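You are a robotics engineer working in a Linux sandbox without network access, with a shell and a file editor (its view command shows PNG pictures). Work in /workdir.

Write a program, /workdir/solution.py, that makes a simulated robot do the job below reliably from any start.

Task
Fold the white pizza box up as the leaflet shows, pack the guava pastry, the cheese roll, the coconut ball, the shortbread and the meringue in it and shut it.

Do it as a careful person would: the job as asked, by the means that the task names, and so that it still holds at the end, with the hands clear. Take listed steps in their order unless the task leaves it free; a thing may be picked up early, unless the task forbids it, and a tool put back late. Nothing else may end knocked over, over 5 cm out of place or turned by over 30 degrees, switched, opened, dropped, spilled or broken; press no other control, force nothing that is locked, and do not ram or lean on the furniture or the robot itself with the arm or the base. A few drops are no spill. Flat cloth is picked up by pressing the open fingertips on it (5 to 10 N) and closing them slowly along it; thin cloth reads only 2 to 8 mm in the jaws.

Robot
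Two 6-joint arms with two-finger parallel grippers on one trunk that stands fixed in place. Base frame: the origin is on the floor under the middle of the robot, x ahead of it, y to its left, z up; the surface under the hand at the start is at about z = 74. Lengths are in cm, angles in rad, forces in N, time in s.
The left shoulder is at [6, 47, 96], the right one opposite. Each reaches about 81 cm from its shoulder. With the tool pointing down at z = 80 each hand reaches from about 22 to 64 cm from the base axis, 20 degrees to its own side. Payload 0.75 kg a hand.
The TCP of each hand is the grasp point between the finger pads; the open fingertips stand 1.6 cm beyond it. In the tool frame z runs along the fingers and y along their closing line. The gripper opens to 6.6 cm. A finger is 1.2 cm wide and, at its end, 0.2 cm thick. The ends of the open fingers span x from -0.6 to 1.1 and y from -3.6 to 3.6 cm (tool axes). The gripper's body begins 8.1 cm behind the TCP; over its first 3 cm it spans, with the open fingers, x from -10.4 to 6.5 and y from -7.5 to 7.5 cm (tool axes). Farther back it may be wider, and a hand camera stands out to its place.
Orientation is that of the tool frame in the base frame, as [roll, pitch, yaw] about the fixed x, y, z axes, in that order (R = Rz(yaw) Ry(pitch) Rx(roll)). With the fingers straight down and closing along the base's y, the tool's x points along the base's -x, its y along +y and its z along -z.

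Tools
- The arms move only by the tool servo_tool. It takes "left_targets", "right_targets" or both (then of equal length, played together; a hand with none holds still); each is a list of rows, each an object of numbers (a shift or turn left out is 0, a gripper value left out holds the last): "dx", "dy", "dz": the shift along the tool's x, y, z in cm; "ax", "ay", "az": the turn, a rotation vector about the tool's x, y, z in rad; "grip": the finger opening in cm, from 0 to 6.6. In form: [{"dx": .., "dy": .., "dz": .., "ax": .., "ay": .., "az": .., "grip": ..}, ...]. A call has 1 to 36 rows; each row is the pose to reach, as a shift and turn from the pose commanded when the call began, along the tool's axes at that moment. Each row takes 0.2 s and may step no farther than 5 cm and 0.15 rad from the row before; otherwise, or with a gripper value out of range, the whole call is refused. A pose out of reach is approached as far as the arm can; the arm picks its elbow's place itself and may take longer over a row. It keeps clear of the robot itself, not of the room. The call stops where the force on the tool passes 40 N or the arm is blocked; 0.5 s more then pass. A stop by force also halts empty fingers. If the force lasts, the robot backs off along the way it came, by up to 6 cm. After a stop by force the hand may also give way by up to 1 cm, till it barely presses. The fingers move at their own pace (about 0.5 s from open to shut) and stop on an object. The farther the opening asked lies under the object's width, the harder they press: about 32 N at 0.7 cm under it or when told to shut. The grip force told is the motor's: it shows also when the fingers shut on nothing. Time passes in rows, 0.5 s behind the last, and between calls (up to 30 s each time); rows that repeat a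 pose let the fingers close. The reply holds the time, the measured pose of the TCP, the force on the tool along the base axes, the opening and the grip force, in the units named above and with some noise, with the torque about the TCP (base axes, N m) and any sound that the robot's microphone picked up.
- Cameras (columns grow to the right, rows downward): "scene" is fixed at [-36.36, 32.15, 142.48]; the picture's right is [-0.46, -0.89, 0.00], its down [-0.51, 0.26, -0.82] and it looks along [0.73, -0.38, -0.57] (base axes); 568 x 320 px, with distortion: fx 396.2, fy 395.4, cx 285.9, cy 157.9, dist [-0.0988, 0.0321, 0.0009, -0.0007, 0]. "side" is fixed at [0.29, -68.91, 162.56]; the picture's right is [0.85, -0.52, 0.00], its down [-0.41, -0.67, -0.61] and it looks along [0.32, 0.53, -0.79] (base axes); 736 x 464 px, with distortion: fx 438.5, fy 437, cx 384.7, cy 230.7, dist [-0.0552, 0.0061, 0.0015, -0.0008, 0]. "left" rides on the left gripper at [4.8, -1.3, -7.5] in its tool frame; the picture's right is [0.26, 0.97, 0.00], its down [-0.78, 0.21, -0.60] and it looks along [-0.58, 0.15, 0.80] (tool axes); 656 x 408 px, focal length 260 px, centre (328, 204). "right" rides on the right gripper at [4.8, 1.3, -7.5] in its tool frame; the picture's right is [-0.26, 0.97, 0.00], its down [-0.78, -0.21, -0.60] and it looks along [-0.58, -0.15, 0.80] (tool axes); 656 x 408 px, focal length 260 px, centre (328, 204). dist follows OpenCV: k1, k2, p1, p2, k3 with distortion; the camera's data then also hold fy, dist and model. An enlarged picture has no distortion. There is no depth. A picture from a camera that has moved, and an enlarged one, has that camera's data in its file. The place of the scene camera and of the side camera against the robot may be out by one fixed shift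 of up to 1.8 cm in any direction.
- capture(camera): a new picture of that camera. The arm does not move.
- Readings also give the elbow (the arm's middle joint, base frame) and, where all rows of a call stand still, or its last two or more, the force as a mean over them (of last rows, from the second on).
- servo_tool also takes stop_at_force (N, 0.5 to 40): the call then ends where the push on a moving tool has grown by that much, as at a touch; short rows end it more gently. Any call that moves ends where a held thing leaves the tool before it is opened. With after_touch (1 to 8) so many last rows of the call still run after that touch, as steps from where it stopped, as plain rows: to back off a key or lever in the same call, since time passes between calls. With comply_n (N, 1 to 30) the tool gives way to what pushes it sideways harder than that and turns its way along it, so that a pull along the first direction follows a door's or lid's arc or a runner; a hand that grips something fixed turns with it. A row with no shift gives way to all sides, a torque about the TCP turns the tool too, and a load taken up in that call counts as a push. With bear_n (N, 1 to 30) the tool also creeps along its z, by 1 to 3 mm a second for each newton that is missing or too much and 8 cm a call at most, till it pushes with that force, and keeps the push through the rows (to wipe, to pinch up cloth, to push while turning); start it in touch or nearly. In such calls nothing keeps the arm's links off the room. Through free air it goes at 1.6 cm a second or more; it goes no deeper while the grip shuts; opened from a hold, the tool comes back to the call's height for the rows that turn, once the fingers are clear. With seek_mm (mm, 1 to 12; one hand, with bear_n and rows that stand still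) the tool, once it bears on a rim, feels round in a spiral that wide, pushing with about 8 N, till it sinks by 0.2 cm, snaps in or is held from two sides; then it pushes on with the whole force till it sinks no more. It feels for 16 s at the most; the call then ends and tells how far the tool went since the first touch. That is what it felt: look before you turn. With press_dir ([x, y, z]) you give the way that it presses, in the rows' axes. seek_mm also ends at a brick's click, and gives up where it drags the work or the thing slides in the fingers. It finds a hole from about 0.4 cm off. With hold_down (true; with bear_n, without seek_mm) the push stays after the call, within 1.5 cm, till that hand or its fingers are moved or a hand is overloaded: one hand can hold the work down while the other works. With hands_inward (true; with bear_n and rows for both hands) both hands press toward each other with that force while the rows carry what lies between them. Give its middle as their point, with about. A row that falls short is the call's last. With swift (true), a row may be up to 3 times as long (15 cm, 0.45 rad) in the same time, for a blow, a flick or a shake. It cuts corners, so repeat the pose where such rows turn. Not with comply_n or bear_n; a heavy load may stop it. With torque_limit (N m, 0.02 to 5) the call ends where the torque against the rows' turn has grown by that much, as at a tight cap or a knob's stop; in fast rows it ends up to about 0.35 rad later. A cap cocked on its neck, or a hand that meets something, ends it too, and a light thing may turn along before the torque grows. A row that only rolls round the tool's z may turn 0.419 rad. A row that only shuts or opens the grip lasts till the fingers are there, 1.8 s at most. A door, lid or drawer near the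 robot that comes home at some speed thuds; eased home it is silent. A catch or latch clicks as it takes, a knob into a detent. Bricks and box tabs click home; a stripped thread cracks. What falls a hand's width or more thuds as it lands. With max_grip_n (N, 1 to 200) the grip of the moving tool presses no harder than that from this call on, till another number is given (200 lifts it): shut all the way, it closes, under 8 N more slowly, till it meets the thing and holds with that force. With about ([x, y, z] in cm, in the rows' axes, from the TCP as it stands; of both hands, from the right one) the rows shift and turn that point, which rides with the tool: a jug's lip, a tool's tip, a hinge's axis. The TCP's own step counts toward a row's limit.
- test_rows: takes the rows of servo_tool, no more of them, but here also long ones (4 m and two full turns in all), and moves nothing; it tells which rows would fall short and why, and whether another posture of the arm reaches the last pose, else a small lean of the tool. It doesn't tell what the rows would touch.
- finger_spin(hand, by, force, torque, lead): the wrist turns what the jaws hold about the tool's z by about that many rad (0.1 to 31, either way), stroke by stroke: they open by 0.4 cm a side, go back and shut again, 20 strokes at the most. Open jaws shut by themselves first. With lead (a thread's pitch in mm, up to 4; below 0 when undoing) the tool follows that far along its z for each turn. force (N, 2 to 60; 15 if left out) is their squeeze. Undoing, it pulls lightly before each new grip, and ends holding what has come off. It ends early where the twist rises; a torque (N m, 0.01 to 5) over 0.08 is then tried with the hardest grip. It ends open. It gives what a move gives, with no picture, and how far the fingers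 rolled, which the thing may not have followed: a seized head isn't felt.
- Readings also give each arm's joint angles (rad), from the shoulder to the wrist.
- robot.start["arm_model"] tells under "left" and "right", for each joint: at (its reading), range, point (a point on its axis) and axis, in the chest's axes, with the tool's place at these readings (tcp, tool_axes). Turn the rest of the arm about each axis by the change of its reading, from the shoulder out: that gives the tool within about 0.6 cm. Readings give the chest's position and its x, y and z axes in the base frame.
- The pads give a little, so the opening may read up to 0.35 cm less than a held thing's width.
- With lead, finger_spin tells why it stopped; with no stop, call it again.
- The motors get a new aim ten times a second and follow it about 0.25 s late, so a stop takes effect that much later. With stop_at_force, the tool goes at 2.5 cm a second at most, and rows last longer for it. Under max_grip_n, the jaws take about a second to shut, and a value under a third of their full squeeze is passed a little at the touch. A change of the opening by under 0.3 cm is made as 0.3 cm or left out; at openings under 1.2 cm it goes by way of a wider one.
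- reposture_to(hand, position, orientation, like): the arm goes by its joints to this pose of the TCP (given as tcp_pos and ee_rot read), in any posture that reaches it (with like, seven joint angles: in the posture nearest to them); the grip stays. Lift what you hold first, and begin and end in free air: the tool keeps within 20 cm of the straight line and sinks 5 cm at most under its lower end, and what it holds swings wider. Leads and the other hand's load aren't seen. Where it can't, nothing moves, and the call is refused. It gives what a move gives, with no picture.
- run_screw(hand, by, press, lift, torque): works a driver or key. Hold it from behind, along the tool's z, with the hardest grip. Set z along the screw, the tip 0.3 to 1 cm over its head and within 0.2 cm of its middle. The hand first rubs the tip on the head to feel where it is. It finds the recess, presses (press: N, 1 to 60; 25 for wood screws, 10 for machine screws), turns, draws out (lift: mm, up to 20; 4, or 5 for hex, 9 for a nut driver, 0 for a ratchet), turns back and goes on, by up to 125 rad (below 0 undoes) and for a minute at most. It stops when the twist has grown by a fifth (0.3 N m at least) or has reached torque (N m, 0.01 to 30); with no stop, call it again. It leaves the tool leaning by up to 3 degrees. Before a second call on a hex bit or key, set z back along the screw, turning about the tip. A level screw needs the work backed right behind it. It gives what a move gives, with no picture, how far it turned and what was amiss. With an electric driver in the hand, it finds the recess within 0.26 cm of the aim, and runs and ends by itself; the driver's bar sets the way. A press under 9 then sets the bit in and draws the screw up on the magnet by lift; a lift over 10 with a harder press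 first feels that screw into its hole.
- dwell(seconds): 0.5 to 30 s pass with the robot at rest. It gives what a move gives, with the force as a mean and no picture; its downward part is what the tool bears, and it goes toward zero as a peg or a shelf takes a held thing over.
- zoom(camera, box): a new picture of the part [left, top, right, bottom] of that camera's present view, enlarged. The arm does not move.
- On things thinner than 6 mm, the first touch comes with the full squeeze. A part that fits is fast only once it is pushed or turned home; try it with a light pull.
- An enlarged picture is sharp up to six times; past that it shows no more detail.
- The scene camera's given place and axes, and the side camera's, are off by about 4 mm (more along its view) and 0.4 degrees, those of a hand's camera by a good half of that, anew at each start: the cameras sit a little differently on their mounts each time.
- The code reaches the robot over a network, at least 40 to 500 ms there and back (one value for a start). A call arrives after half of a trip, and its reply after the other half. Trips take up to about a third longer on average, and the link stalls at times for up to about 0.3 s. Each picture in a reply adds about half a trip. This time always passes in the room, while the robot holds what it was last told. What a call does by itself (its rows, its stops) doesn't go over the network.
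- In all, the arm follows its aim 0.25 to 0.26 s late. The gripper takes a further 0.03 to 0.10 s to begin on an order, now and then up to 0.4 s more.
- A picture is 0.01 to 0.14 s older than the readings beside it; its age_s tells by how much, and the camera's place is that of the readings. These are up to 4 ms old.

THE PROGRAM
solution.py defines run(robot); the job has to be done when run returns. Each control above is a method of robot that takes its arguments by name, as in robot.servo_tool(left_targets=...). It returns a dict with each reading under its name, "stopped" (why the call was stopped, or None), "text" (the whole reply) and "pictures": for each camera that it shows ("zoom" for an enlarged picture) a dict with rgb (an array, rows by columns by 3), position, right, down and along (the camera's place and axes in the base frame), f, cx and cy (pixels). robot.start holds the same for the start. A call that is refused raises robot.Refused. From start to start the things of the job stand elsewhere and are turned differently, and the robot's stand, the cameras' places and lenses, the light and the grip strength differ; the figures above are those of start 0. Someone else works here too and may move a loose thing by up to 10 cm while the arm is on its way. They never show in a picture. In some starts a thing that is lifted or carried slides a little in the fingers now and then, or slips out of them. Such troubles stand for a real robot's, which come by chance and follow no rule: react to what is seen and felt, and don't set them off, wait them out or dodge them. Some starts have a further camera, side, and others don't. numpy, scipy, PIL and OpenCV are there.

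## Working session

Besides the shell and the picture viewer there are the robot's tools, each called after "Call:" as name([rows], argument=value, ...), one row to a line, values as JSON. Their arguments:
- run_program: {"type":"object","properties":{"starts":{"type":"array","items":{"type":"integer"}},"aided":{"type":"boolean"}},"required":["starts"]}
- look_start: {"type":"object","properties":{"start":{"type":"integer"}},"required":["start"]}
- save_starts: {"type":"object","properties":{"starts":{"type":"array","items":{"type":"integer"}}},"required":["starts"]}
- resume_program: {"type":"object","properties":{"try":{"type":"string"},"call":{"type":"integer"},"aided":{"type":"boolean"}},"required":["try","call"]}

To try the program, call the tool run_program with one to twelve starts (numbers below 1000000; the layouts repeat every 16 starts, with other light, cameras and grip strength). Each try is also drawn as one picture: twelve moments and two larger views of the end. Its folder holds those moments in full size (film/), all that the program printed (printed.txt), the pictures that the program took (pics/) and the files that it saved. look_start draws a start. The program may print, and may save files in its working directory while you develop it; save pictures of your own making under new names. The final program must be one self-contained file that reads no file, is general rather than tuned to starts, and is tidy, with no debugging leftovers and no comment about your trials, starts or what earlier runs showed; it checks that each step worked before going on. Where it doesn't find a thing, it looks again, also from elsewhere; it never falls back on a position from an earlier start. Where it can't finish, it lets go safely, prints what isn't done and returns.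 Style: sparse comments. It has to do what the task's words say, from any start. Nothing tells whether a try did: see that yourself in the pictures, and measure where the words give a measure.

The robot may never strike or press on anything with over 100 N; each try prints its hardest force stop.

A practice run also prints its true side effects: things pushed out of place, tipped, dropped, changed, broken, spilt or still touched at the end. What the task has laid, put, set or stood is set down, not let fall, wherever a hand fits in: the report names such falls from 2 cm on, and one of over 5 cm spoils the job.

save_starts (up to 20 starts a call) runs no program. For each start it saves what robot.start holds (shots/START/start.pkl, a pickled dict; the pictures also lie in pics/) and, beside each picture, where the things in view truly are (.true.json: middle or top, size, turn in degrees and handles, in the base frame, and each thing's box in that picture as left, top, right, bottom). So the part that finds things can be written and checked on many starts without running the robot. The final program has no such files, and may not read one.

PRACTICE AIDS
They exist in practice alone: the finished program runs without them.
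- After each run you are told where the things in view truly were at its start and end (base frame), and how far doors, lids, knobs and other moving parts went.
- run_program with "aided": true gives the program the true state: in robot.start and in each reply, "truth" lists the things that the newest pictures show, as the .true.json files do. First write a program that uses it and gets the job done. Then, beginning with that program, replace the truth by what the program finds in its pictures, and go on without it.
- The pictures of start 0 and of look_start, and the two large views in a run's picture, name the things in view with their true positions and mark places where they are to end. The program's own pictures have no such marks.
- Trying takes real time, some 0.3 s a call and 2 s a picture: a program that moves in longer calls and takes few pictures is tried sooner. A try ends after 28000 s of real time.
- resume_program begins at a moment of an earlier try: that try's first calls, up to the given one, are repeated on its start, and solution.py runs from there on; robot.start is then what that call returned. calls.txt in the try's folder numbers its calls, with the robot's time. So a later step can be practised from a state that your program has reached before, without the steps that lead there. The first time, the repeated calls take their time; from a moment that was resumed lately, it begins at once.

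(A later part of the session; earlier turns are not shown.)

```bash
cd /workdir; cat dev/arm.py dev/rig.py
```

```text
from model import *

TABLE = 74.0
TIP = np.array([0.3, 0.0, 1.6])
DOWN = np.diag([-1.0, 1.0, -1.0])
JOINTS = [0, 1, 3, 4, 5, 6]
STIFFNESS = 100 * np.array([74.0, 230, 222, 47, 170, 10])
MOUNT = {'left': frame(rv([-0.543, -0.418, 1.264]), [4.76, -1.258, -7.504]),
         'right': frame(rv([-0.448, -0.582, 1.760]), [4.775, 1.262, -7.464])}


def inv(T):
    return frame(T[:3, :3].T, -T[:3, :3].T @ T[:3, 3])


def gap(A, B):
    """Shift and turn that take pose A to pose B, in the outer frame's axes."""
    return np.r_[B[:3, 3] - A[:3, 3], rvec(B[:3, :3] @ A[:3, :3].T)]


def nudge(T, d):
    return frame(rv(d[3:]) @ T[:3, :3], T[:3, 3] + d[:3])


class Arm:
    """Kinematics of one arm. Poses are those of the point between the fingertips."""

    def __init__(self, side, start):
        m = start['arm_model'][side]
        chest = frame(np.array(start['chest axes']).T, start['chest position'])
        self.side = side
        self.at = np.array(m['at'])[JOINTS]
        self.range = np.array(m['range'])[JOINTS]
        self.point = apply(chest, np.array(m['point'])[JOINTS])
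        self.axis = np.array(m['axis'])[JOINTS] @ chest[:3, :3].T
        self.axis /= np.linalg.norm(self.axis, axis=1)[:, None]
        self.cross = [np.cross(np.eye(3), a) for a in self.axis]
        self.home = chest @ frame(Rot.from_matrix(np.array(m['tool_axes']).T).as_matrix(), m['tcp'])
        self.cal = np.zeros(15)
        self.band = np.radians([0.2, 0.55, 0.5, 0.25, 0.2, 0.35])
        self.bias = np.zeros(6)
        self.doubt = np.tile(np.diag(np.radians([0.4, 0.15]) ** 2), (6, 1, 1))
        self.read(start)
        self.settle()
        self.grip = self.opening

    def settle(self):
        """Take the reading as the command, as the robot does after a stop."""
        self.aim, self.sent = self.q.copy(), self.chain(self.q)[0]
        self.way, self.push, self.led = np.zeros(6), np.zeros(6), np.zeros(6)
        self.doubt[:, 0, 0] += np.radians(0.4) ** 2

    def lead(self, q, push):
        """How far the joints' commands must lie ahead for a force and torque at the tips."""
        if not push.any():
            return np.zeros(6)
        T, J, _ = self.chain(q)
        return J.T @ np.r_[push[:3], push[3:] + np.cross(T[:3, :3] @ TIP, push[:3])] / STIFFNESS

    def chain(self, q):
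        R, p = np.eye(3), np.zeros(3)
        axes, points = np.zeros((6, 3)), np.zeros((6, 3))
        for i, a in enumerate(q - self.at):
            axes[i], points[i] = R @ self.axis[i], R @ self.point[i] + p
            K = self.cross[i]
            R = R @ (np.eye(3) + np.sin(a) * K + (1 - np.cos(a)) * K @ K)
            p = points[i] - R @ self.point[i]
        T = frame(R, p) @ self.home
        return T, np.vstack([np.cross(axes, T[:3, 3] - points).T, axes.T]), points

    def invert(self, T, q, steps=12):
        for _ in range(steps):
            now, J, _ = self.chain(q)
            e = gap(now, T) * [1, 1, 1, 20, 20, 20]
            if e @ e < 1e-5:
                break
            J = J * np.array([1, 1, 1, 20, 20, 20])[:, None]
            step = np.linalg.solve(J.T @ J + 0.05 * np.eye(6), J.T @ e)
            q = q + step / max(1.0, abs(step).max() / 0.4)
        return q, np.linalg.norm(e)

    def read(self, reply):
        s = self.side
        T = frame(Rot.from_euler('xyz', reply[s + '_ee_rot']).as_matrix(), reply[s + '_tcp_pos'])
        joints = np.array(reply[s + '_joint angles'])[JOINTS]
        self.q = (joints + self.invert(T, joints)[0]) / 2
        self.opening = reply[s + '_opening']
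        self.force = np.array(reply[s + '_wrist_force'])

    def tool(self, q, cal=None):
        cal = self.cal if cal is None else cal
        return frame(p=cal[12:]) @ self.chain(q + cal[:6])[0]

    def camera(self, cal=None):
        cal = self.cal if cal is None else cal
        return self.tool(self.q, cal) @ nudge(MOUNT[self.side], np.r_[cal[6:9], cal[9:12]])

    def pose(self, q=None):
        return self.tool(self.q if q is None else q) @ frame(p=TIP)

    def solve(self, T, q, steps=12):
        q, miss = self.invert(frame(p=-self.cal[12:]) @ T @ frame(p=-TIP), q + self.cal[:6], steps)
        return q - self.cal[:6], miss

    def allows(self, q):
        return bool((q > self.range[:, 0] + 0.04).all() and (q < self.range[:, 1] - 0.04).all() and q[2] > 0.36 and q[4] > 0.17)

    def posture(self, T):
        """Joint angles for a pose with the elbow up and the wrist not flipped, or None."""
        wrist = T[:3, 3] - 21.6 * T[:3, 2] - self.point[1]
        swing = np.arctan2(wrist[1], wrist[0]) * np.sign(self.axis[0][2])
        q = np.array([swing, 0.3, 1.3, 0.0, 1.5, 0.0])
        q[5] = rvec(self.pose(q)[:3, :3].T @ T[:3, :3])[2]
        q, miss = self.solve(T, q, 40)
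        q[5] = (q[5] + np.pi) % (2 * np.pi) - np.pi
        return q if miss < 0.1 and self.allows(q) else None
from arm import *
import time

FOLDS = [n for n in PANELS if n != 'base']
CAL = {'right': slice(0, 15), 'left': slice(15, 30)}
CAM = {'scene': slice(30, 36), 'side': slice(36, 42)}
BOX, FOLD = slice(42, 45), slice(45, 45 + len(FOLDS))


def sample(img, uv):
    uv = uv.astype(np.float32)
    return cv2.remap(img, uv[..., 0], uv[..., 1], cv2.INTER_LINEAR, borderMode=cv2.BORDER_REPLICATE)


def finger_edges(opening):
    rows = []
    a, b = np.array([0.8, opening / 2 + 0.015, 1.6]), np.array([-0.21, opening / 2 + 0.015, 1.6])
    for s in (1, -1):
        for p, d, u in ((a, b - a, np.linspace(0.25, 0.75, 6)),
                        (b, [-1.747, 0.471, -5], np.linspace(0.08, 0.85, 14)),
                        (a + [0, 0.15, 0], [0.989, 2.234, -5], np.linspace(0.08, 0.6, 12))):
            rows.append(np.c_[p + np.outer(u, d), np.tile(d, (len(u), 1))] * [1, s, 1, 1, s, 1])
    return np.vstack(rows)


def finger_mask(view, mount, opening):
    mask = np.zeros((view.h, view.w), np.uint8)
    for s in (1, -1):
        pts = [(x, s * (opening / 2 + y), z) for z, xs, ys in
               ((1.6, (-0.21, 0.8), (0, 0.2)), (-3.0, (-1.85, 1.75), (0.4, 2.3)),
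                (-5.0, (-2.7, 2.5), (0.6, 3.1)), (-7.5, (-2.7, 2.0), (0.6, 3.1)))
               for x in xs for y in ys]
        uv = np.clip(view.project(mount, pts), -3000, 3000)
        cv2.fillConvexPoly(mask, cv2.convexHull(uv.astype(np.int32)), 1)
    return cv2.dilate(mask, np.ones((7, 7), np.uint8))


class Edges:
    """Edge strengths of a picture along given normals."""

    def __init__(self, view, mask=None):
        rgb = cv2.GaussianBlur(view.rgb.astype(np.float32), (0, 0), 0.7)
        white = rgb.min(2)
        top = np.percentile(white, 98)
        self.view = view
        self.white = (white / top).astype(np.float32)
        self.hidden = (np.zeros_like(white) if mask is None else mask).astype(np.float32)
        dark = (rgb.max(2) < 0.3 * top).astype(np.uint8)
        dark = cv2.morphologyEx(dark, cv2.MORPH_OPEN, np.ones((7, 7), np.uint8))
        self.hidden = np.maximum(self.hidden, cv2.dilate(dark, np.ones((3, 3), np.uint8)))

    def profile(self, uv, n, kind, reach):
        s = np.arange(-reach - 2, reach + 2.01, 0.5)
        pts = uv[:, None] + s[None, :, None] * n[:, None]
        w = sample(self.white, pts)
        inner, outer = w[:, 2:-6], w[:, 6:-2]
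        g = (inner - outer) / np.maximum(np.maximum(inner, outer), 0.4)
        g = np.where(kind[:, None] == 0, g, abs(g) * 2)
        seen = (sample(self.hidden, pts[:, 4:-4]) < 0.1) & self.view.inside(pts[:, 4:-4])
        return s[4:-4], np.where(seen & (w[:, :-8] > 0.3), np.minimum(g, 0.35) + 0.05 * g, 0), seen

    def match(self, uv, n, kind, reach):
        s, g, seen = self.profile(uv, n, kind, reach)
        k = np.clip((g * np.exp(-0.5 * (s / reach) ** 2)).argmax(1), 1, len(s) - 2)
        r = np.arange(len(k))
        wide = sample(self.white, uv[:, None] + (s[k][:, None] + np.arange(-2.5, 2.6, 0.5))[..., None] * n[:, None])
        slope = wide[:, :-1] - wide[:, 1:]
        slope = np.maximum(slope * np.sign(slope[:, 3:7].sum(1))[:, None], 0) ** 2 + 1e-9
        off = s[k] + slope @ np.arange(-2.25, 2.3, 0.5) / slope.sum(1)
        return off, g[r, k] > 0.08, seen[:, len(s) // 2]


class Rig:
    def __init__(self, robot):
        self.robot = robot
        self.arms = {s: Arm(s, robot.start) for s in CAL}
        self.x = np.zeros(FOLD.stop)
        arm = [0.02, 0.01, 0.01, 0.06, 0.06, 0.06] + [0.2] * 3 + [0.004] * 3
        self.P = np.diag(np.square(arm + [0.01, 0.01, 0.3] + arm + [1.0, 1.0, 0.3]
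                                   + ([1.5] * 3 + [0.008] * 3) * 2 + [1.5, 1.5, 0.05] + [0.1] * len(FOLDS)))
        self.reply = robot.start

    def box(self, x=None):
        bx, by, turn = (self.x if x is None else x)[BOX]
        return frame(rv([0, 0, turn]), [bx, by, TABLE])

    @property
    def folds(self):
        return dict(zip(FOLDS, self.x[FOLD]))

    def expect(self, name, angle, spread):
        i = FOLD.start + FOLDS.index(name)
        self.x[i] = angle
        self.P[i, :] = self.P[:, i] = 0
        self.P[i, i] = spread ** 2

    def loosen(self, shift, turn):
        self.P[BOX, BOX] += np.diag([shift, shift, turn]) ** 2

    def store(self, x, P):
        self.x, self.P = x, (P + P.T) / 2
        for s, arm in self.arms.items():
            arm.cal = x[CAL[s]]

    def eye(self, camera, view, x):
        if camera in CAL:
            return inv(self.box(x)) @ self.arms[camera].camera(x[CAL[camera]])
        return inv(self.box(x)) @ nudge(view.pose, x[CAM[camera]])

    def picture(self, camera):
        return View(self.robot.capture(camera=camera)['pictures'][camera])

    def hidden(self, camera, view):
        if camera not in CAL:
            return np.zeros((view.h, view.w), np.uint8)
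        arm = self.arms[camera]
        return finger_mask(view, nudge(MOUNT[camera], arm.cal[6:12]), arm.opening)

    def fit_mount(self, side, view):
        arm, part = self.arms[side], slice(CAL[side].start + 6, CAL[side].start + 12)
        E = finger_edges(arm.opening)
        value = cv2.GaussianBlur(view.rgb.astype(np.float32).max(2), (0, 0), 0.6)
        d, prior = self.x[part].copy(), np.linalg.inv(self.P[part, part])
        for reach in (16, 8, 4, 3):
            def pixels(d, pts=E[:, :3]):
                return view.project(nudge(MOUNT[side], d), pts)
            uv = pixels(d)
            t = pixels(d, E[:, :3] + 0.01 * E[:, 3:]) - uv
            n = np.c_[t[:, 1], -t[:, 0]] / np.linalg.norm(t, axis=1)[:, None]
            core = np.repeat(pixels(d, [[0, s * (arm.opening / 2 + 0.5), -1] for s in (1, -1)]), len(E) // 2, 0)
            n *= np.sign(((uv - core) * n).sum(1))[:, None]
            s = np.arange(-reach - 1, reach + 1.01, 0.25)
            p = sample(value, uv[:, None] + s[None, :, None] * n[:, None])
            g = np.where(p[:, :-8] < 110, p[:, 8:] - p[:, :-8], 0)
            ok = (g.max(1) > 30) & view.inside(uv)
            target = uv + s[4:-4][g.argmax(1)][:, None] * n
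            for _ in range(3):
                e = ((pixels(d) - target) * n).sum(1)
                J = np.stack([((pixels(d + h) - pixels(d)) * n).sum(1) / 1e-4 for h in 1e-4 * np.eye(6)], 1)
                scale = max(0.6, reach / 5)
                w = ok / (scale ** 2 + e ** 2) * 0.3
                H = J.T @ (J * w[:, None]) + prior
                d = d - np.linalg.solve(H, J.T @ (w * e) + prior @ (d - self.x[part]))
        if (ok & (abs(e) < 1)).sum() < 30:
            return False
        self.x[part] = d
        self.P[part, part] = np.linalg.inv(H) + np.diag([0.03] * 3 + [0.0] * 3) ** 2
        self.store(self.x, self.P)
        return True

    def fit(self, camera, view, guess, reaches):
        """Fit the box to one picture; gives the new state, its covariance and the match."""
        edges = Edges(view, self.hidden(camera, view))
        pose0, folds0 = self.eye(camera, view, self.x), self.x[FOLD]
        m = 6 + len(FOLDS)
        G = np.zeros((m, len(self.x)))
        G[6:, FOLD] = np.eye(len(FOLDS))
        for i in np.r_[CAL.get(camera) or CAM[camera], BOX]:
            x = self.x.copy()
            x[i] += 1e-5
            G[:6, i] = gap(pose0, self.eye(camera, view, x)) / 1e-5
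        S = G @ self.P @ G.T + np.diag([0.04] * 3 + [0.0015] * 3 + [0.3] * len(FOLDS)) ** 2
        prior = np.linalg.inv(S)
        y = np.r_[gap(pose0, self.eye(camera, view, guess)), guess[FOLD] - folds0]
        free = list(range(6)) + [i for i in range(6, m) if S[i, i] > 0.5]

        def unpack(y):
            return nudge(pose0, y[:6]), dict(zip(FOLDS, folds0 + y[6:]))

        for reach in reaches:
            index, local, uv, n, kind = visible_edges(view, *unpack(y))
            if len(index) < 10:
                return None
            off, found, seen = edges.match(uv, n, kind, reach)
            target = uv + off[:, None] * n

            def misfit(y):
                pose, folds = unpack(y)
                return ((view.project(pose, place_samples(panel_frames(folds), index, local)) - target) * n).sum(1)

            e = misfit(y)
            J = np.zeros((len(e), m))
            for i in free:
                J[:, i] = (misfit(y + 1e-4 * np.eye(m)[i]) - e) / 1e-4
            scale, step = max(0.7, reach / 4), np.zeros(m)
            for _ in range(5):
                w = found * np.where(kind == 0, 0.3, 0.15) / (1 + ((e + J @ step) / scale) ** 2) ** 2 / scale ** 2
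                H = J.T @ (J * w[:, None]) + prior
                step = -np.linalg.solve(H, J.T @ (w * e) + prior @ y)
            y, e = y + step, e + J @ step
        gain = self.P @ G.T @ prior
        good = found & (abs(e) < 1.5)
        outline = seen & (kind == 0)
        return dict(x=self.x + gain @ y, P=self.P - gain @ (S - np.linalg.inv(H)) @ gain.T,
                    score=good.sum() - 1.5 * (seen & ~good).sum() - y @ prior @ y / 2,
                    count=int(good.sum()), share=(good & outline).sum() / max(1, outline.sum()),
                    surprise=float(y @ prior @ y), pose=unpack(y)[0], folds=unpack(y)[1])

    def plan(self, arm, path, speed=2.5, spin=0.11):
        """Rows of joint angles, opening and push through (pose, opening[, push]) points."""
        rows, q, last, grip, push = [], arm.aim, arm.pose(arm.aim), arm.grip, arm.push
        for T, opening, *more in path:
            d = gap(last, T)
            load = more[0] if more else np.zeros(6)
            opening = grip if opening is None else opening
            n = max(1, int(np.ceil(max(np.linalg.norm(d[:3]) / speed, np.linalg.norm(d[3:]) / spin,
                                       np.linalg.norm((load - push)[:3]) / 7) - 0.01)))
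            u0 = 0.0
            for end in np.arange(1, n + 1) / n:
                while u0 < end:
                    u = end
                    ahead, miss = arm.solve(nudge(last, d * u), q)
                    parts = np.ceil(abs(ahead - q).max() / (1.6 * spin))
                    if parts > 1:
                        u = u0 + (end - u0) / parts
                        ahead, miss = arm.solve(nudge(last, d * u), q)
                    if miss > 0.1 or not arm.allows(ahead) or len(rows) > 400:
                        raise OutOfReach(f'{arm.side} hand: {T[:3, 3].round(1)}')
                    q, u0 = ahead, u
                    rows.append((q, grip + (opening - grip) * u, push + (load - push) * u))
            last, grip, push = T, opening, load
        return rows

    def send(self, plans, **options):
        """Play joint rows, leading each joint by its friction band and by the push wanted."""
        total = max(len(p) for p in plans.values())
        for first in range(0, total, 34):
            targets, last = {}, {}
            for side, rows in plans.items():
                arm, out = self.arms[side], []
                for k in range(first, min(first + 34, total)):
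                    q, grip, push = rows[min(k, len(rows) - 1)]
                    lead = arm.lead(q, push)
                    arm.way = np.clip(arm.way + (q + lead - arm.aim - arm.led) / np.radians(0.15), -1, 1)
                    T = arm.chain(q + lead + arm.bias + arm.band * arm.way)[0]
                    arm.aim, arm.grip, arm.push, arm.led = q, grip, push, lead
                    d = gap(np.eye(4), inv(arm.sent) @ T)
                    out.append(dict(zip(('dx', 'dy', 'dz', 'ax', 'ay', 'az', 'grip'),
                                        map(float, [*d, np.clip(grip, 0, 6.6)]))))
                targets[side + '_targets'], last[side] = out + out[-1:], T
            self.reply = self.robot.servo_tool(**targets, **options)
            for side, arm in self.arms.items():
                arm.read(self.reply)
                arm.sent = last.get(side, arm.sent)
            if self.reply['stopped'] or 'out of reach' in self.reply['text']:
                for side in plans:
                    self.arms[side].settle()
                return False
        return True

    def move(self, side, path, speed=2.5, spin=0.11, **options):
        return self.send({side: self.plan(self.arms[side], path, speed, spin)}, **options)

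    def route(self, side, poses, opening=None):
        """Straight lines through free air, the wrist turning within its range."""
        arm = self.arms[side]
        path, q = [], arm.aim
        for T in poses:
            goal = arm.posture(T)
            if goal is None:
                raise OutOfReach(f'{side} hand: {T[:3, 3].round(1)}')
            p0 = arm.pose(q)[:3, 3]
            n = int(abs(goal - q)[3:].max() / 0.5) + 1
            for u in np.arange(1, n + 1) / n:
                path.append((frame(arm.pose(q + u * (goal - q))[:3, :3], p0 + u * (T[:3, 3] - p0)), opening))
            q = goal
        return path

    def travel(self, side, poses, opening=None, speed=3.8):
        ok = self.move(side, self.route(side, poses, opening), speed, 0.125)
        if ok:
            self.learn(side)
        return ok

    def learn(self, side):
        """In free air, what is left between aim and reading is the servo's own error."""
        arm = self.arms[side]
        for j in range(6):
            h = np.array([1.0, arm.way[j]])
            P = arm.doubt[j] + np.diag(np.radians([0.08, 0.02]) ** 2)
            gain = P @ h / (h @ P @ h + np.radians(0.12) ** 2)
            arm.bias[j], arm.band[j] = [arm.bias[j], arm.band[j]] + gain * (arm.aim[j] - arm.q[j])
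            arm.doubt[j] = P - np.outer(gain, h @ P)
        arm.band = np.clip(arm.band, 0.001, 0.02)

    def error(self, side):
        arm = self.arms[side]
        return gap(arm.pose(arm.aim), arm.pose())


class OutOfReach(Exception):
    pass
```

```bash
cd /workdir; cat dev/hands.py dev/fold.py dev/scene.py
```

```text
from scene import *

WIDE = 6.6
PLATFORM = (17.0, 92.5)
BODY = np.array([(x, y, z) for x, y in ((-4.0, 7.5), (-4.0, -7.5), (3.0, 7.5), (3.0, -7.5), (6.0, 2.5), (6.0, -2.5))
                 for z in (-9.7, -12.7)] + [(x, y, -20.0) for x in (-3.5, 3.5) for y in (-3.5, 3.5)])


class Unfinished(Exception):
    pass


def upright(yaw=0.0, lean=0.0, toward=90.0):
    """Hand pointing down, turned by yaw; its top leans toward a compass direction (degrees)."""
    way = np.array([np.cos(np.radians(toward)), np.sin(np.radians(toward)), 0])
    return rv(np.cross(UP, way) * np.radians(lean)) @ rv(UP * np.radians(yaw)) @ DOWN


def raised(T, by):
    return frame(p=by * UP) @ T


def box_at(place):
    return frame(rv(UP * place[2]), [*place[:2], TABLE])


def off_platform(T):
    P = apply(T, BODY)
    return bool(((P[:, 0] > PLATFORM[0]) | (P[:, 2] > PLATFORM[1])).all())


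class Hands(Rig):
    """Moving about over the table and keeping track of the box."""

    def __init__(self, robot):
        super().__init__(robot)
        self.shots = []
        self.mounted = set()

    def note(self, tag, side='right'):
        pass

    def reaches(self, side, T):
        return off_platform(T) and self.arms[side].posture(T) is not None

    def hop(self, side, T, opening=None, height=8.0):
        """Go to a pose by way of a height that clears the box's walls."""
        arm = self.arms[side]
        now = arm.pose(arm.aim)
        far = np.linalg.norm(gap(now, T) * [1, 1, 0, 4, 4, 4]) > 1.5
        before = [raised(now, TABLE + height - now[2, 3])] * bool(far and now[2, 3] < TABLE + height - 1.2)
        after = [raised(T, TABLE + height - T[2, 3])] * bool(far and T[2, 3] < TABLE + height - 1.2)
        for _ in range(3):
            if self.travel(side, before + after + [T], opening):
                return
            self.move(side, [(raised(arm.pose(arm.aim), 4), None)])
            before = []
        raise Unfinished(f'the {side} hand is blocked')

    def shot(self, side):
        view = self.picture(side)
        if side not in self.mounted and self.arms[side].opening > 6 and self.fit_mount(side, view):
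            self.mounted.add(side)
        return view

    def best_fit(self, side, view, guesses, reaches=(24, 16, 10, 6, 4, 3)):
        """Fit from each of several guesses of the state and keep the one that matches best."""
        fits = [f for f in (self.fit(side, view, guess, reaches) for guess in guesses) if f]
        best = max(fits, key=lambda f: f['score'], default=None)
        self.seen = (view, best)
        if best and best['count'] > 30 and best['share'] > 0.72 and best['surprise'] < 30:
            self.store(best['x'], best['P'])
            return True
        return False

    def variants(self, part, values):
        out = [self.x.copy() for _ in values]
        for x, value in zip(out, values):
            x[part] = value
        return out

    def search(self, side, view, turn=45, moved=True):
        """Find the box anywhere in a picture."""
        x, P = self.x.copy(), self.P.copy()
        place, _ = locate(self, side, view, np.radians(np.arange(-turn, turn + 1, 3)))
        steps = [(0, 0, 0), (2, 0, 0.08), (-2, 0, -0.08), (0, 3, -0.08), (0, -3, 0.08), (2, -3, -0.12), (-2, 3, 0.12)]
        if moved:
            self.x[BOX] = place
            self.P[BOX, :] = self.P[:, BOX] = 0
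            self.loosen(3, 0.1)
        if self.best_fit(side, view, self.variants(BOX, place + steps), (40, 24, 16, 10, 6, 4, 3)) \
                and self.seen[1]['count'] > 80:
            return True
        self.store(x, P)
        return False

    def overview(self, side='right'):
        """Look for the box from high up, from several places if need be."""
        for x, y, yaw in ((30, -28, 0), (36, -18, 0), (32, -42, 0), (38, -30, 90), (26, -15, 0)):
            self.hop('right', frame(upright(yaw), (x, y, TABLE + 29)), WIDE, 29)
            if self.search('right', self.shot('right')):
                return
        raise Unfinished('the box is not to be seen')

    def see(self, side='right', name=None, angles=(), drift=1.0):
        """Update the box's place, and the angle of one fold, from the hand's camera."""
        view = self.shot(side)
        self.loosen(drift, 0.03 * drift)
        guesses = [self.x]
        for n in FOLDS:
            if self.folds[n] > 10:
                self.P[FOLD, FOLD][FOLDS.index(n), FOLDS.index(n)] += 1.0
        if name:
            names = ['top', 'inner'] if name == 'inner' else [name]
            angles = np.array(angles) / len(names)
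            for n in names:
                self.expect(n, angles[0], 12 / len(names))
            guesses = self.variants([FOLD.start + FOLDS.index(n) for n in names], angles)
        if self.best_fit(side, view, guesses) or self.search(side, view, 21):
            return True
        self.overview()
        return False

    def stand_over(self, side, pose_of, opening=WIDE, height=8.0):
        """Go to a pose given in terms of the box, until a look from there confirms its place."""
        for _ in range(4):
            T = pose_of()
            self.hop(side, T, opening, height)
            if self.see(side) and np.linalg.norm(gap(T, pose_of())[:3]) < 1.5:
                return
        raise Unfinished('the box does not stay in its place')

    def survey(self):
        """Find the box, learn the right arm's errors on it and map the free part of the table."""
        self.x[BOX] = 38, -25, 0
        self.overview()
        middle = np.array([np.clip(self.x[BOX][0], 36, 41), np.clip(self.x[BOX][1], -32, -22), TABLE])
        for offset, yaw, lean, toward in (((0, -8, 22), 0, 15, 180), ((2, -14, 17), 90, 0, 0), ((-6, 2, 11), 90, 25, -20),
                                          ((4, 14, 16), -90, 15, 150), ((-2, 6, 10), 0, 0, 0)):
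            self.hop('right', frame(upright(yaw, lean, toward), middle + offset), WIDE)
            if self.see(drift=0.02):
                self.shots.append((self.seen[0], self.arms['right'].q.copy()))
            self.note('survey')
        self.map_table()

    def map_table(self):
        arm = self.arms['right']
        mount = nudge(MOUNT['right'], arm.cal[6:12])
        free = np.zeros(GRID.shape[:2], np.uint8)
        for view, q in self.shots:
            free |= on_table(view, arm.tool(q) @ mount, [surfaces(view)[1] & ~finger_mask(view, mount, WIDE).astype(bool)])[0]
        self.shots = []
        rows = free[:, (GRID[0, :, 1] > -70) & (GRID[0, :, 1] < 0)].sum(1) > 12
        self.table_edge = GRID[rows.argmax(), 0, 0]
        free[GRID[..., 0] < self.table_edge + 2] = 1
        for poly in self.outline(self.x[BOX]):
            cv2.fillPoly(free, [np.round((poly - GRID[0, 0])[:, ::-1] / CELL).astype(np.int32)], 1)
        free = cv2.morphologyEx(free, cv2.MORPH_CLOSE, np.ones((3, 3), np.uint8))
        count, label, stats, _ = cv2.connectedComponentsWithStats(1 - free)
        blocked = (stats[:, cv2.CC_STAT_AREA] * CELL ** 2 > 120)[label] & (label > 0)
        self.room = cv2.distanceTransform((~blocked).astype(np.uint8), cv2.DIST_L2, 5) * CELL

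    def outline(self, place):
        F, B = panel_frames(self.folds), box_at(place)
        return [apply(B @ F[n], np.c_[v[3], np.zeros(len(v[3]))])[:, :2] for n, v in PANELS.items()]

    def clearance(self, places):
        """Free table round the parts of the box that lie low, at each of these places."""
        P = place_samples(panel_frames(self.folds), S_PANEL, S_POINT)
        P = P[P[:, 2] < 1.5][::3]
        c, s = np.cos(places[:, 2:]), np.sin(places[:, 2:])
        i = (places[:, :1] + c * P[:, 0] - s * P[:, 1] - GRID[0, 0, 0]) / CELL
        j = (places[:, 1:2] + s * P[:, 0] + c * P[:, 1] - GRID[0, 0, 1]) / CELL
        return self.room[np.clip(i.round().astype(int), 0, len(GRID) - 1),
                         np.clip(j.round().astype(int), 0, GRID.shape[1] - 1)].min(1)

    def let_go(self, side='right', opening=WIDE, by=6.5):
        arm = self.arms[side]
        T = arm.pose(arm.aim)
        self.move(side, [(T, opening), (raised(T, 0.5), opening), (raised(T, by), opening)])
        self.learn(side)

    def make_room(self, want, needs, margin=2.5):
        """Unless the hands reach all that they need to, bring the box to the nearest free place where they do."""
        def fits(place):
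            return all(self.reaches(side, T) for side, T in needs(box_at(place)))

        for _ in range(4):
            if fits(self.x[BOX]):
                return True
            steps = np.stack(np.meshgrid(np.arange(-7, 7.1, 0.5), np.arange(-12, 12.1, 1.5), np.radians([-8, -4, 0, 4, 8])), -1).reshape(-1, 3)
            places = steps + [*want, 0]
            room = self.clearance(places)
            cost = np.linalg.norm(steps * [1, 0.4, 12], axis=1) + 2.5 * np.maximum(0, margin - room)
            order = [i for i in cost.argsort() if room[i] > 0.4 and places[i, 0] > self.table_edge + 7][:400]
            place = next((p for p in places[order] if fits(p) and fits(p - [0.5, 0, 0]) and fits(p + [0.5, -0.7, 0])), None)
            if place is None:
                return False
            self.shift_box(place)
        return fits(self.x[BOX])

    def shift_box(self, place):
        """Carry the box by a raised side, or drag it under the fingertips while it is flat."""
        holds = [frame(upright(90), (s * 11.5, y, 2.3)) for s, n in ((1, 'side+'), (-1, 'side-')) for y in (-3, 4)
                 if self.folds[n] > 55]
        hold = next((H for H in holds if self.reaches('right', self.box() @ H) and self.reaches('right', box_at(place) @ H)), None)
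        if hold is None:
            place = np.r_[place[:2], self.x[BOX][2]]
            H = frame(upright(0), (3, 0, THICK))
            self.stand_over('right', lambda: raised(self.box() @ H, 7))
            A, B = self.box() @ H, box_at(place) @ H
            way = (B - A)[:3, 3] / (np.linalg.norm((B - A)[:3, 3]) + 1e-6)
            down = np.r_[-12 * UP, 0, 0, 0]
            pull = down + np.r_[5 * way, 0, 0, 0]
            self.move('right', [(raised(A, 0.5), WIDE), (A, WIDE, down), (A, WIDE, pull), (B, WIDE, pull), (B, WIDE, down)], 1.5)
            self.let_go()
        else:
            self.stand_over('right', lambda: raised(self.box() @ hold, 5.5))
            A, B = self.box() @ hold, box_at(place) @ hold
            self.move('right', [(A, 3.5), (A, 2), (A, 1), (A, 0), (A, 0), (raised(A, 0.15), 0)], 2, max_grip_n=200)
            self.move('right', [(raised(B, 0.15), 0)], 1.5, 0.06)
            self.move('right', [(B, 1), (B, 2.5), (B, 4), (raised(B, 5.5), WIDE)])
            self.learn('right')
        self.x[BOX] = place
        self.note('shifted')
        self.see(drift=1.3)
from hands import *

# name: (middle of the stroke on the crease, way out, panels that rise together)
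FLAPS = {'side+': ((11.15, 0), (1, 0), ['side+']), 'side-': ((-11.15, 0), (-1, 0), ['side-']),
         'wing+': ((10.65, -25), (1, 0), ['wing+']), 'wing-': ((-10.65, -25), (-1, 0), ['wing-']),
         'flap': ((0, -32.78), (0, -1), ['flap']), 'top': ((0, 14.45), (0, 1), ['top', 'inner']),
         'front': ((0, 9.65), (0, 1), ['front', 'top', 'inner'])}
LENGTH = {'side': 4.8, 'wing': 4.05, 'flap': 4.12, 'front': 4.8, 'top': 0.69, 'inner': 4.58}
BENCH = (41.0, -29.0)
FLARE = 0.094
ELASTIC, SET = 16.5, 0.6


def turn2(degrees):
    c, s = np.cos(np.radians(degrees)), np.sin(np.radians(degrees))
    return np.array([[c, -s], [s, c]])


def outer_face(chain):
    """Points along the lower face of hinged panels, given as (name, fold) from the first crease on."""
    root, angle, out = np.zeros(2), 0.0, []
    for name, fold in chain:
        angle, length = angle + max(fold, 0), LENGTH[name.strip('+-')]
        out.append(root + np.c_[np.linspace(0, length, 50), np.full(50, -THICK / 2)] @ turn2(angle).T)
        root = root + turn2(angle)[:, 0] * length
    return np.vstack(out)


def span(chain, depth=0.0, tilt=0.0):
    """Opening at which the outer finger meets a flap while the inner tip stands behind its crease."""
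    a, b = ((outer_face(chain) + [depth + 0.2, -THICK / 2]) @ turn2(tilt)).T
    return (a - FLARE * b)[b >= min(-0.3, b.max() - 0.01)].max() - 0.2


class Stance:
    """Hand poses astride a crease, with the inner fingertip on the panel behind it."""

    def __init__(self, box, point, way, yaw=None, lean=0.0):
        self.box, self.point, self.way = box, np.array([*point, THICK]), np.array([*way, 0.0])
        self.yaw = (0 if way[1] else np.pi / 2) if yaw is None else yaw
        self.lean = lean

    def __call__(self, depth, tilt, opening, lift=0.0, down=0.0, inward=0.0, share=0.0, grip=None):
        lean = np.radians(self.lean) * np.clip((tilt - 5) / 20, 0, 1)
        R = rv(np.cross(self.way, UP) * np.radians(tilt))
        half = R @ self.way * (opening / 2 + 0.2)
        foot = self.point - (depth + 0.2) * self.way + (lift + 0.4 * abs(lean)) * UP
        T = frame(R @ rv(self.way * lean) @ rv(UP * self.yaw) @ DOWN, foot + half)
        force = self.box[:3, :3] @ (-down * UP - inward * self.way)
        return (self.box @ T, opening if grip is None else grip,
                np.r_[force, np.cross(self.box[:3, :3] @ half * (share - 1), force)])

    def depth(self, arm):
        """How far behind the crease the inner fingertip stands."""
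        tips = apply(inv(self.box) @ arm.pose(), [[0, s * (arm.opening / 2 + 0.2), 0] for s in (1, -1)])
        return ((self.point - tips) @ self.way).max() - 0.2


class Folder(Hands):
    def chain(self, name, more=0.0):
        return [(n, self.folds[n] + more * (n == name)) for n in FLAPS[name][2]]

    def angle(self, name):
        return max(0.0, self.folds[name] + self.folds['inner'] * (name == 'top'))

    def stance(self, name, box=None):
        """A stance whose sideways lean keeps the wrist from straightening as the hand tilts."""
        best, arm = (-1, None), self.arms['right']
        for lean in (0, 15, -15):
            S = Stance(self.box() if box is None else box, *FLAPS[name][:2], lean=lean)
            postures = [arm.posture(S(2, tilt, 4)[0]) for tilt in (20, 27, 34, 41, 50)]
            bend = min(0 if q is None else min(q[4], 0.42) for q in postures)
            if bend > best[0] + 0.02:
                best = bend, S
            if bend > 0.4:
                break
        return best[1]

    def step_off(self, S, path, depth):
        """Open and straighten the hand while it still holds the card down, then lift it."""
        if self.move('right', path + [S(depth, 0, WIDE, lift=0.5), S(depth, 0, WIDE, lift=7)], 2.5, 0.11):
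            self.learn('right')
        else:
            self.let_go()

    def pry(self, name):
        """Pinch a low flap's edge against the card behind its crease, and tilt the hand to raise it.

        Gives the least and the most that it may have been bent to."""
        S, arm, rest = self.stance(name), self.arms['right'], self.angle(name)
        reach = span(self.chain(name))
        if rest < 7 and name != 'front':
            d, tilt = WIDE - reach + 0.5, -2.6
            path = [S(d - 1.5, -5, WIDE, lift=1.2), S(d - 1.5, -5, WIDE, lift=0.35),
                    S(d - 1.5, -5, WIDE, lift=0.3, down=2, share=2),
                    S(d - 0.1, -5, WIDE, lift=0.3, down=2, inward=2, share=2), S(d, tilt, WIDE, down=20, inward=3, share=1)]
            stages = ((11, (2, 6, 10, 14)), (6, (19, 24, 30)), (4, (36, 42, 48)))
        else:
            d, tilt = WIDE - 0.5 - reach, -1
            path = [S(d, tilt, WIDE, lift=1.2), S(d, tilt, WIDE, lift=0.1), S(d, tilt, WIDE, down=21, inward=3)]
            stages = ((6, (4, 9, 14, 19, 24)), (4, (30, 36, 42, 48)))
        ok = self.move('right', path, 1.5)
        self.note('press')
        w = min(WIDE, reach + d)
        ok = ok and self.move('right', [S(d - 0.3 * (tilt < -2), tilt, w, down=22, inward=4, grip=w - 1.5)], max_grip_n=stages[0][0])
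        self.note('close')
        held = tried = 0
        for force, tilts in stages:
            if not ok or arm.opening < arm.grip + 0.3:
                break
            held, w, d = tried, arm.opening, S.depth(arm)
            ok = self.move('right', [S(d, t, w - (t - tilt) * (t + tilt + 2 * rest) / 3000, down=22, inward=4, grip=max(0, w - 2.6))
                                     for t in tilts], 1.0, 0.09, max_grip_n=force)
            tilt = tried = tilts[-1]
            self.note('tilt')
        else:
            held = tried if ok and arm.opening > arm.grip + 0.3 else held
        if ok:
            self.step_off(S, [S(d, tilt * 0.6, min(WIDE, arm.opening + 1), down=14), S(d, 0, WIDE, down=14)], d)
        else:
            self.let_go()
        return rest + held, rest + 1.7 * tried

    def sweep(self, name, top):
        """Close the outer finger on a raised flap, whose edge slides up it as the flap bends over."""
        S, rest = self.stance(name), self.angle(name)
        d = min(3.6, WIDE - 0.5 - span(self.chain(name)))

        def at(angle, slack=0.0, **push):
            tilt = np.clip(angle - 80, 0, 48) if name != 'front' else np.clip(angle - 45, 0, 42)
            return S(d, tilt, np.clip(span(self.chain(name, angle - rest), d, tilt) + slack, 0, WIDE), **push)

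        angles = np.linspace(rest, top, int((top - rest) / 7) + 2)
        ok = self.move('right', [S(d, 0, WIDE, lift=1.2), S(d, 0, WIDE, lift=0.1), S(d, 0, WIDE, down=19, inward=3)]
                       + [at(a, down=20, inward=4) for a in angles], 2, 0.11, max_grip_n=12)
        self.note(f'sweep {d:.1f} {top:.0f}')
        if ok:
            self.step_off(S, [at(a, 0.2, down=15) for a in np.linspace(top, top - 50, 4)[1:]] + [S(d, 0, WIDE, down=12)], d)
        else:
            self.let_go()
        return top - 30, top + 5

    def flatten(self, last=1.9):
        """Lay the raised inner wall over toward the front wall, which bends both of its creases."""
        S = self.stance('top')
        d = min(4.7, WIDE - 0.4 - span(self.chain('top')))
        arc = [(20, 6.3), (35, 5.5), (45, 4.0), (45, 3.0), (45, last)]
        ok = self.move('right', [S(d, 0, WIDE, lift=1.2), S(d, 0, WIDE, lift=0.1), S(d, 0, WIDE, down=19, inward=3)]
                       + [S(d, *p, down=20, inward=3) for p in arc], 2, 0.11, max_grip_n=15)
        self.note(f'flatten {d:.1f}')
        if ok:
            self.step_off(S, [S(d, *p, down=15) for p in arc[-2::-1]] + [S(d, 0, WIDE, down=12)], d)
        else:
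            self.let_go()

    def crease(self, name, enough, top=133):
        """Bend a flap again and again until it stays up at the angle wanted."""
        def needs(box):
            S, d = self.stance(name, box), WIDE - span(self.chain(name))
            first = S(d - 1, -5, WIDE) if self.angle(name) < 7 else S(min(3.6, d - 0.5), -1, WIDE)
            return [('right', first[0]), ('right', raised(first[0], 7)), ('right', S(2, 34, 4)[0]), ('right', S(2, 50, 2)[0])]

        def over():
            return Stance(self.box(), *FLAPS[name][:2])(1.8, 0, WIDE, lift=7)[0]

        for _ in range(9):
            if self.angle(name) >= enough:
                return
            if not self.make_room(BENCH, needs):
                raise Unfinished(f'there is no room to fold the {name}')
            if np.linalg.norm(gap(over(), self.arms['right'].pose()) * [1, 1, 0.5, 9, 9, 9]) > 3.5:
                self.stand_over('right', over)
                continue
            before = self.angle(name)
            peaks = self.pry(name) if before < 30 else self.sweep(name, top)
            low, high = np.maximum(before, SET * (np.array(peaks) - ELASTIC))
            self.note('up')
            self.see('right', name, np.linspace(low, high + 2, int((high - low) / 7) + 2), 1.3)
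        raise Unfinished(f'the {name} does not stay up')

    def tuck_ear(self, name):
        """With one fingertip planted inside the corner, swing the other round it, taking the ear along."""
        sx, sy = (1 if name[-1] == '+' else -1), (1 if name[0] == 'f' else -1)

        def at(box, swing, opening, **more):
            way = (sx * np.sin(np.radians(swing)), sy * np.cos(np.radians(swing)))
            return Stance(box, (sx * 9.8, sy * 5.7), way, -np.radians(swing) * sx * sy)(0, 5, opening, **more)

        arc = ((40, 6.6), (20, 6.0), (0, 5.2), (-20, 4.2), (-32, 3.2), (-38, 2.3))
        for _ in range(4):
            if self.folds[name] > 55:
                return
            if not self.make_room(BENCH, lambda box: [('right', at(box, *p)[0]) for p in arc[::5]]):
                raise Unfinished(f'there is no room to fold the {name}')
            self.stand_over('right', lambda: at(self.box(), *arc[0], lift=7)[0])
            B, before = self.box(), self.folds[name]
            ok = self.move('right', [at(B, *arc[0], lift=1), at(B, *arc[0], lift=0.1)] + [at(B, *p, down=18) for p in arc[:1] + arc], 2, 0.11, max_grip_n=200)
            self.note('ear')
            if ok and self.move('right', [at(B, *arc[-2], down=16), at(B, -10, 5.5, down=14), at(B, -10, 5.5, lift=0.7), at(B, -10, WIDE, lift=7)], 2.5, 0.125):
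                self.learn('right')
            else:
                self.let_go()
            side = 'side' + name[-1]
            self.expect(side, min(self.folds[side], 67), 2)
            self.see('right', name, [64, 52, 40, before])
        raise Unfinished(f'the {name} does not stay in')
from rig import *

CELL = 0.5
GRID = np.stack(np.meshgrid(np.arange(5, 90, CELL), np.arange(-100, 60, CELL), indexing='ij'), -1)


def balanced(view):
    """The picture scaled so that the white card reads 1 in each colour."""
    rgb = cv2.GaussianBlur(view.rgb.astype(np.float32), (0, 0), 1.0)
    low = rgb.min(2)
    bright = (low > np.percentile(low, 90)) & (low < 250)
    return rgb / np.maximum(np.median(rgb[bright], 0) if bright.sum() > 500 else np.full(3, 255.0), 60)


def surfaces(view):
    """Masks of white card and of the bare teal table."""
    r, g, b = np.moveaxis(balanced(view), 2, 0)
    low, high = np.minimum(np.minimum(r, g), b), np.maximum(np.maximum(r, g), b)
    return (low > 0.55) & (low > 0.82 * high), (g > 0.17) & (r < 0.8 * g) & (b < 1.16 * g) & (b > 0.75 * g)


def on_table(view, pose, masks, z=TABLE):
    """Picture masks laid out on the table's grid."""
    P = np.dstack([GRID, np.full(GRID.shape[:2], z)])
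    uv = view.project(pose, P)
    seen = view.inside(uv) & ((P - pose[:3, 3]) @ pose[:3, 2] > 3)
    return [seen & (sample(m.astype(np.float32), uv) > 0.5) for m in masks]


def locate(rig, camera, view, turns):
    """Best place and turn for the box's outline in one picture, and how well it matches."""
    pose, box = rig.box() @ rig.eye(camera, view, rig.x), rig.box()
    white, _ = surfaces(view)
    free = ~rig.hidden(camera, view).astype(bool)
    white, free = on_table(view, pose, [white & free, free])
    vote = np.pad(np.where(white, 1.0, -1.0) * free, 100).astype(np.float32)
    F, eye, best = panel_frames(rig.folds), pose[:3, 3], (-np.inf,)
    for turn in turns:
        shape = np.zeros((201, 201), np.uint8)
        for name, (_, _, _, poly) in PANELS.items():
            P = apply(box @ frame(rv(UP * turn)) @ F[name], np.c_[poly, np.zeros(len(poly))])
            P = eye + (P - eye) * ((eye[2] - TABLE) / np.maximum(eye[2] - P[:, 2:], 3))
            cv2.fillPoly(shape, [np.round((P - box[:3, 3])[:, 1::-1] / CELL + 100).astype(np.int32)], 1)
        outer, inner = (cv2.morphologyEx(shape, op, np.ones((7, 7), np.uint8)) for op in (cv2.MORPH_DILATE, cv2.MORPH_ERODE))
        weight = (0.3 * shape + 2.0 * shape - inner - outer).astype(np.float32)
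        score = cv2.matchTemplate(vote, weight, cv2.TM_CCORR) * (GRID[..., 0] < 60)
        i = np.unravel_index(score.argmax(), score.shape)
        best = max(best, (score[i] * CELL ** 2, *GRID[i], rig.x[BOX][2] + turn))
    return np.array(best[1:]), best[0]
```

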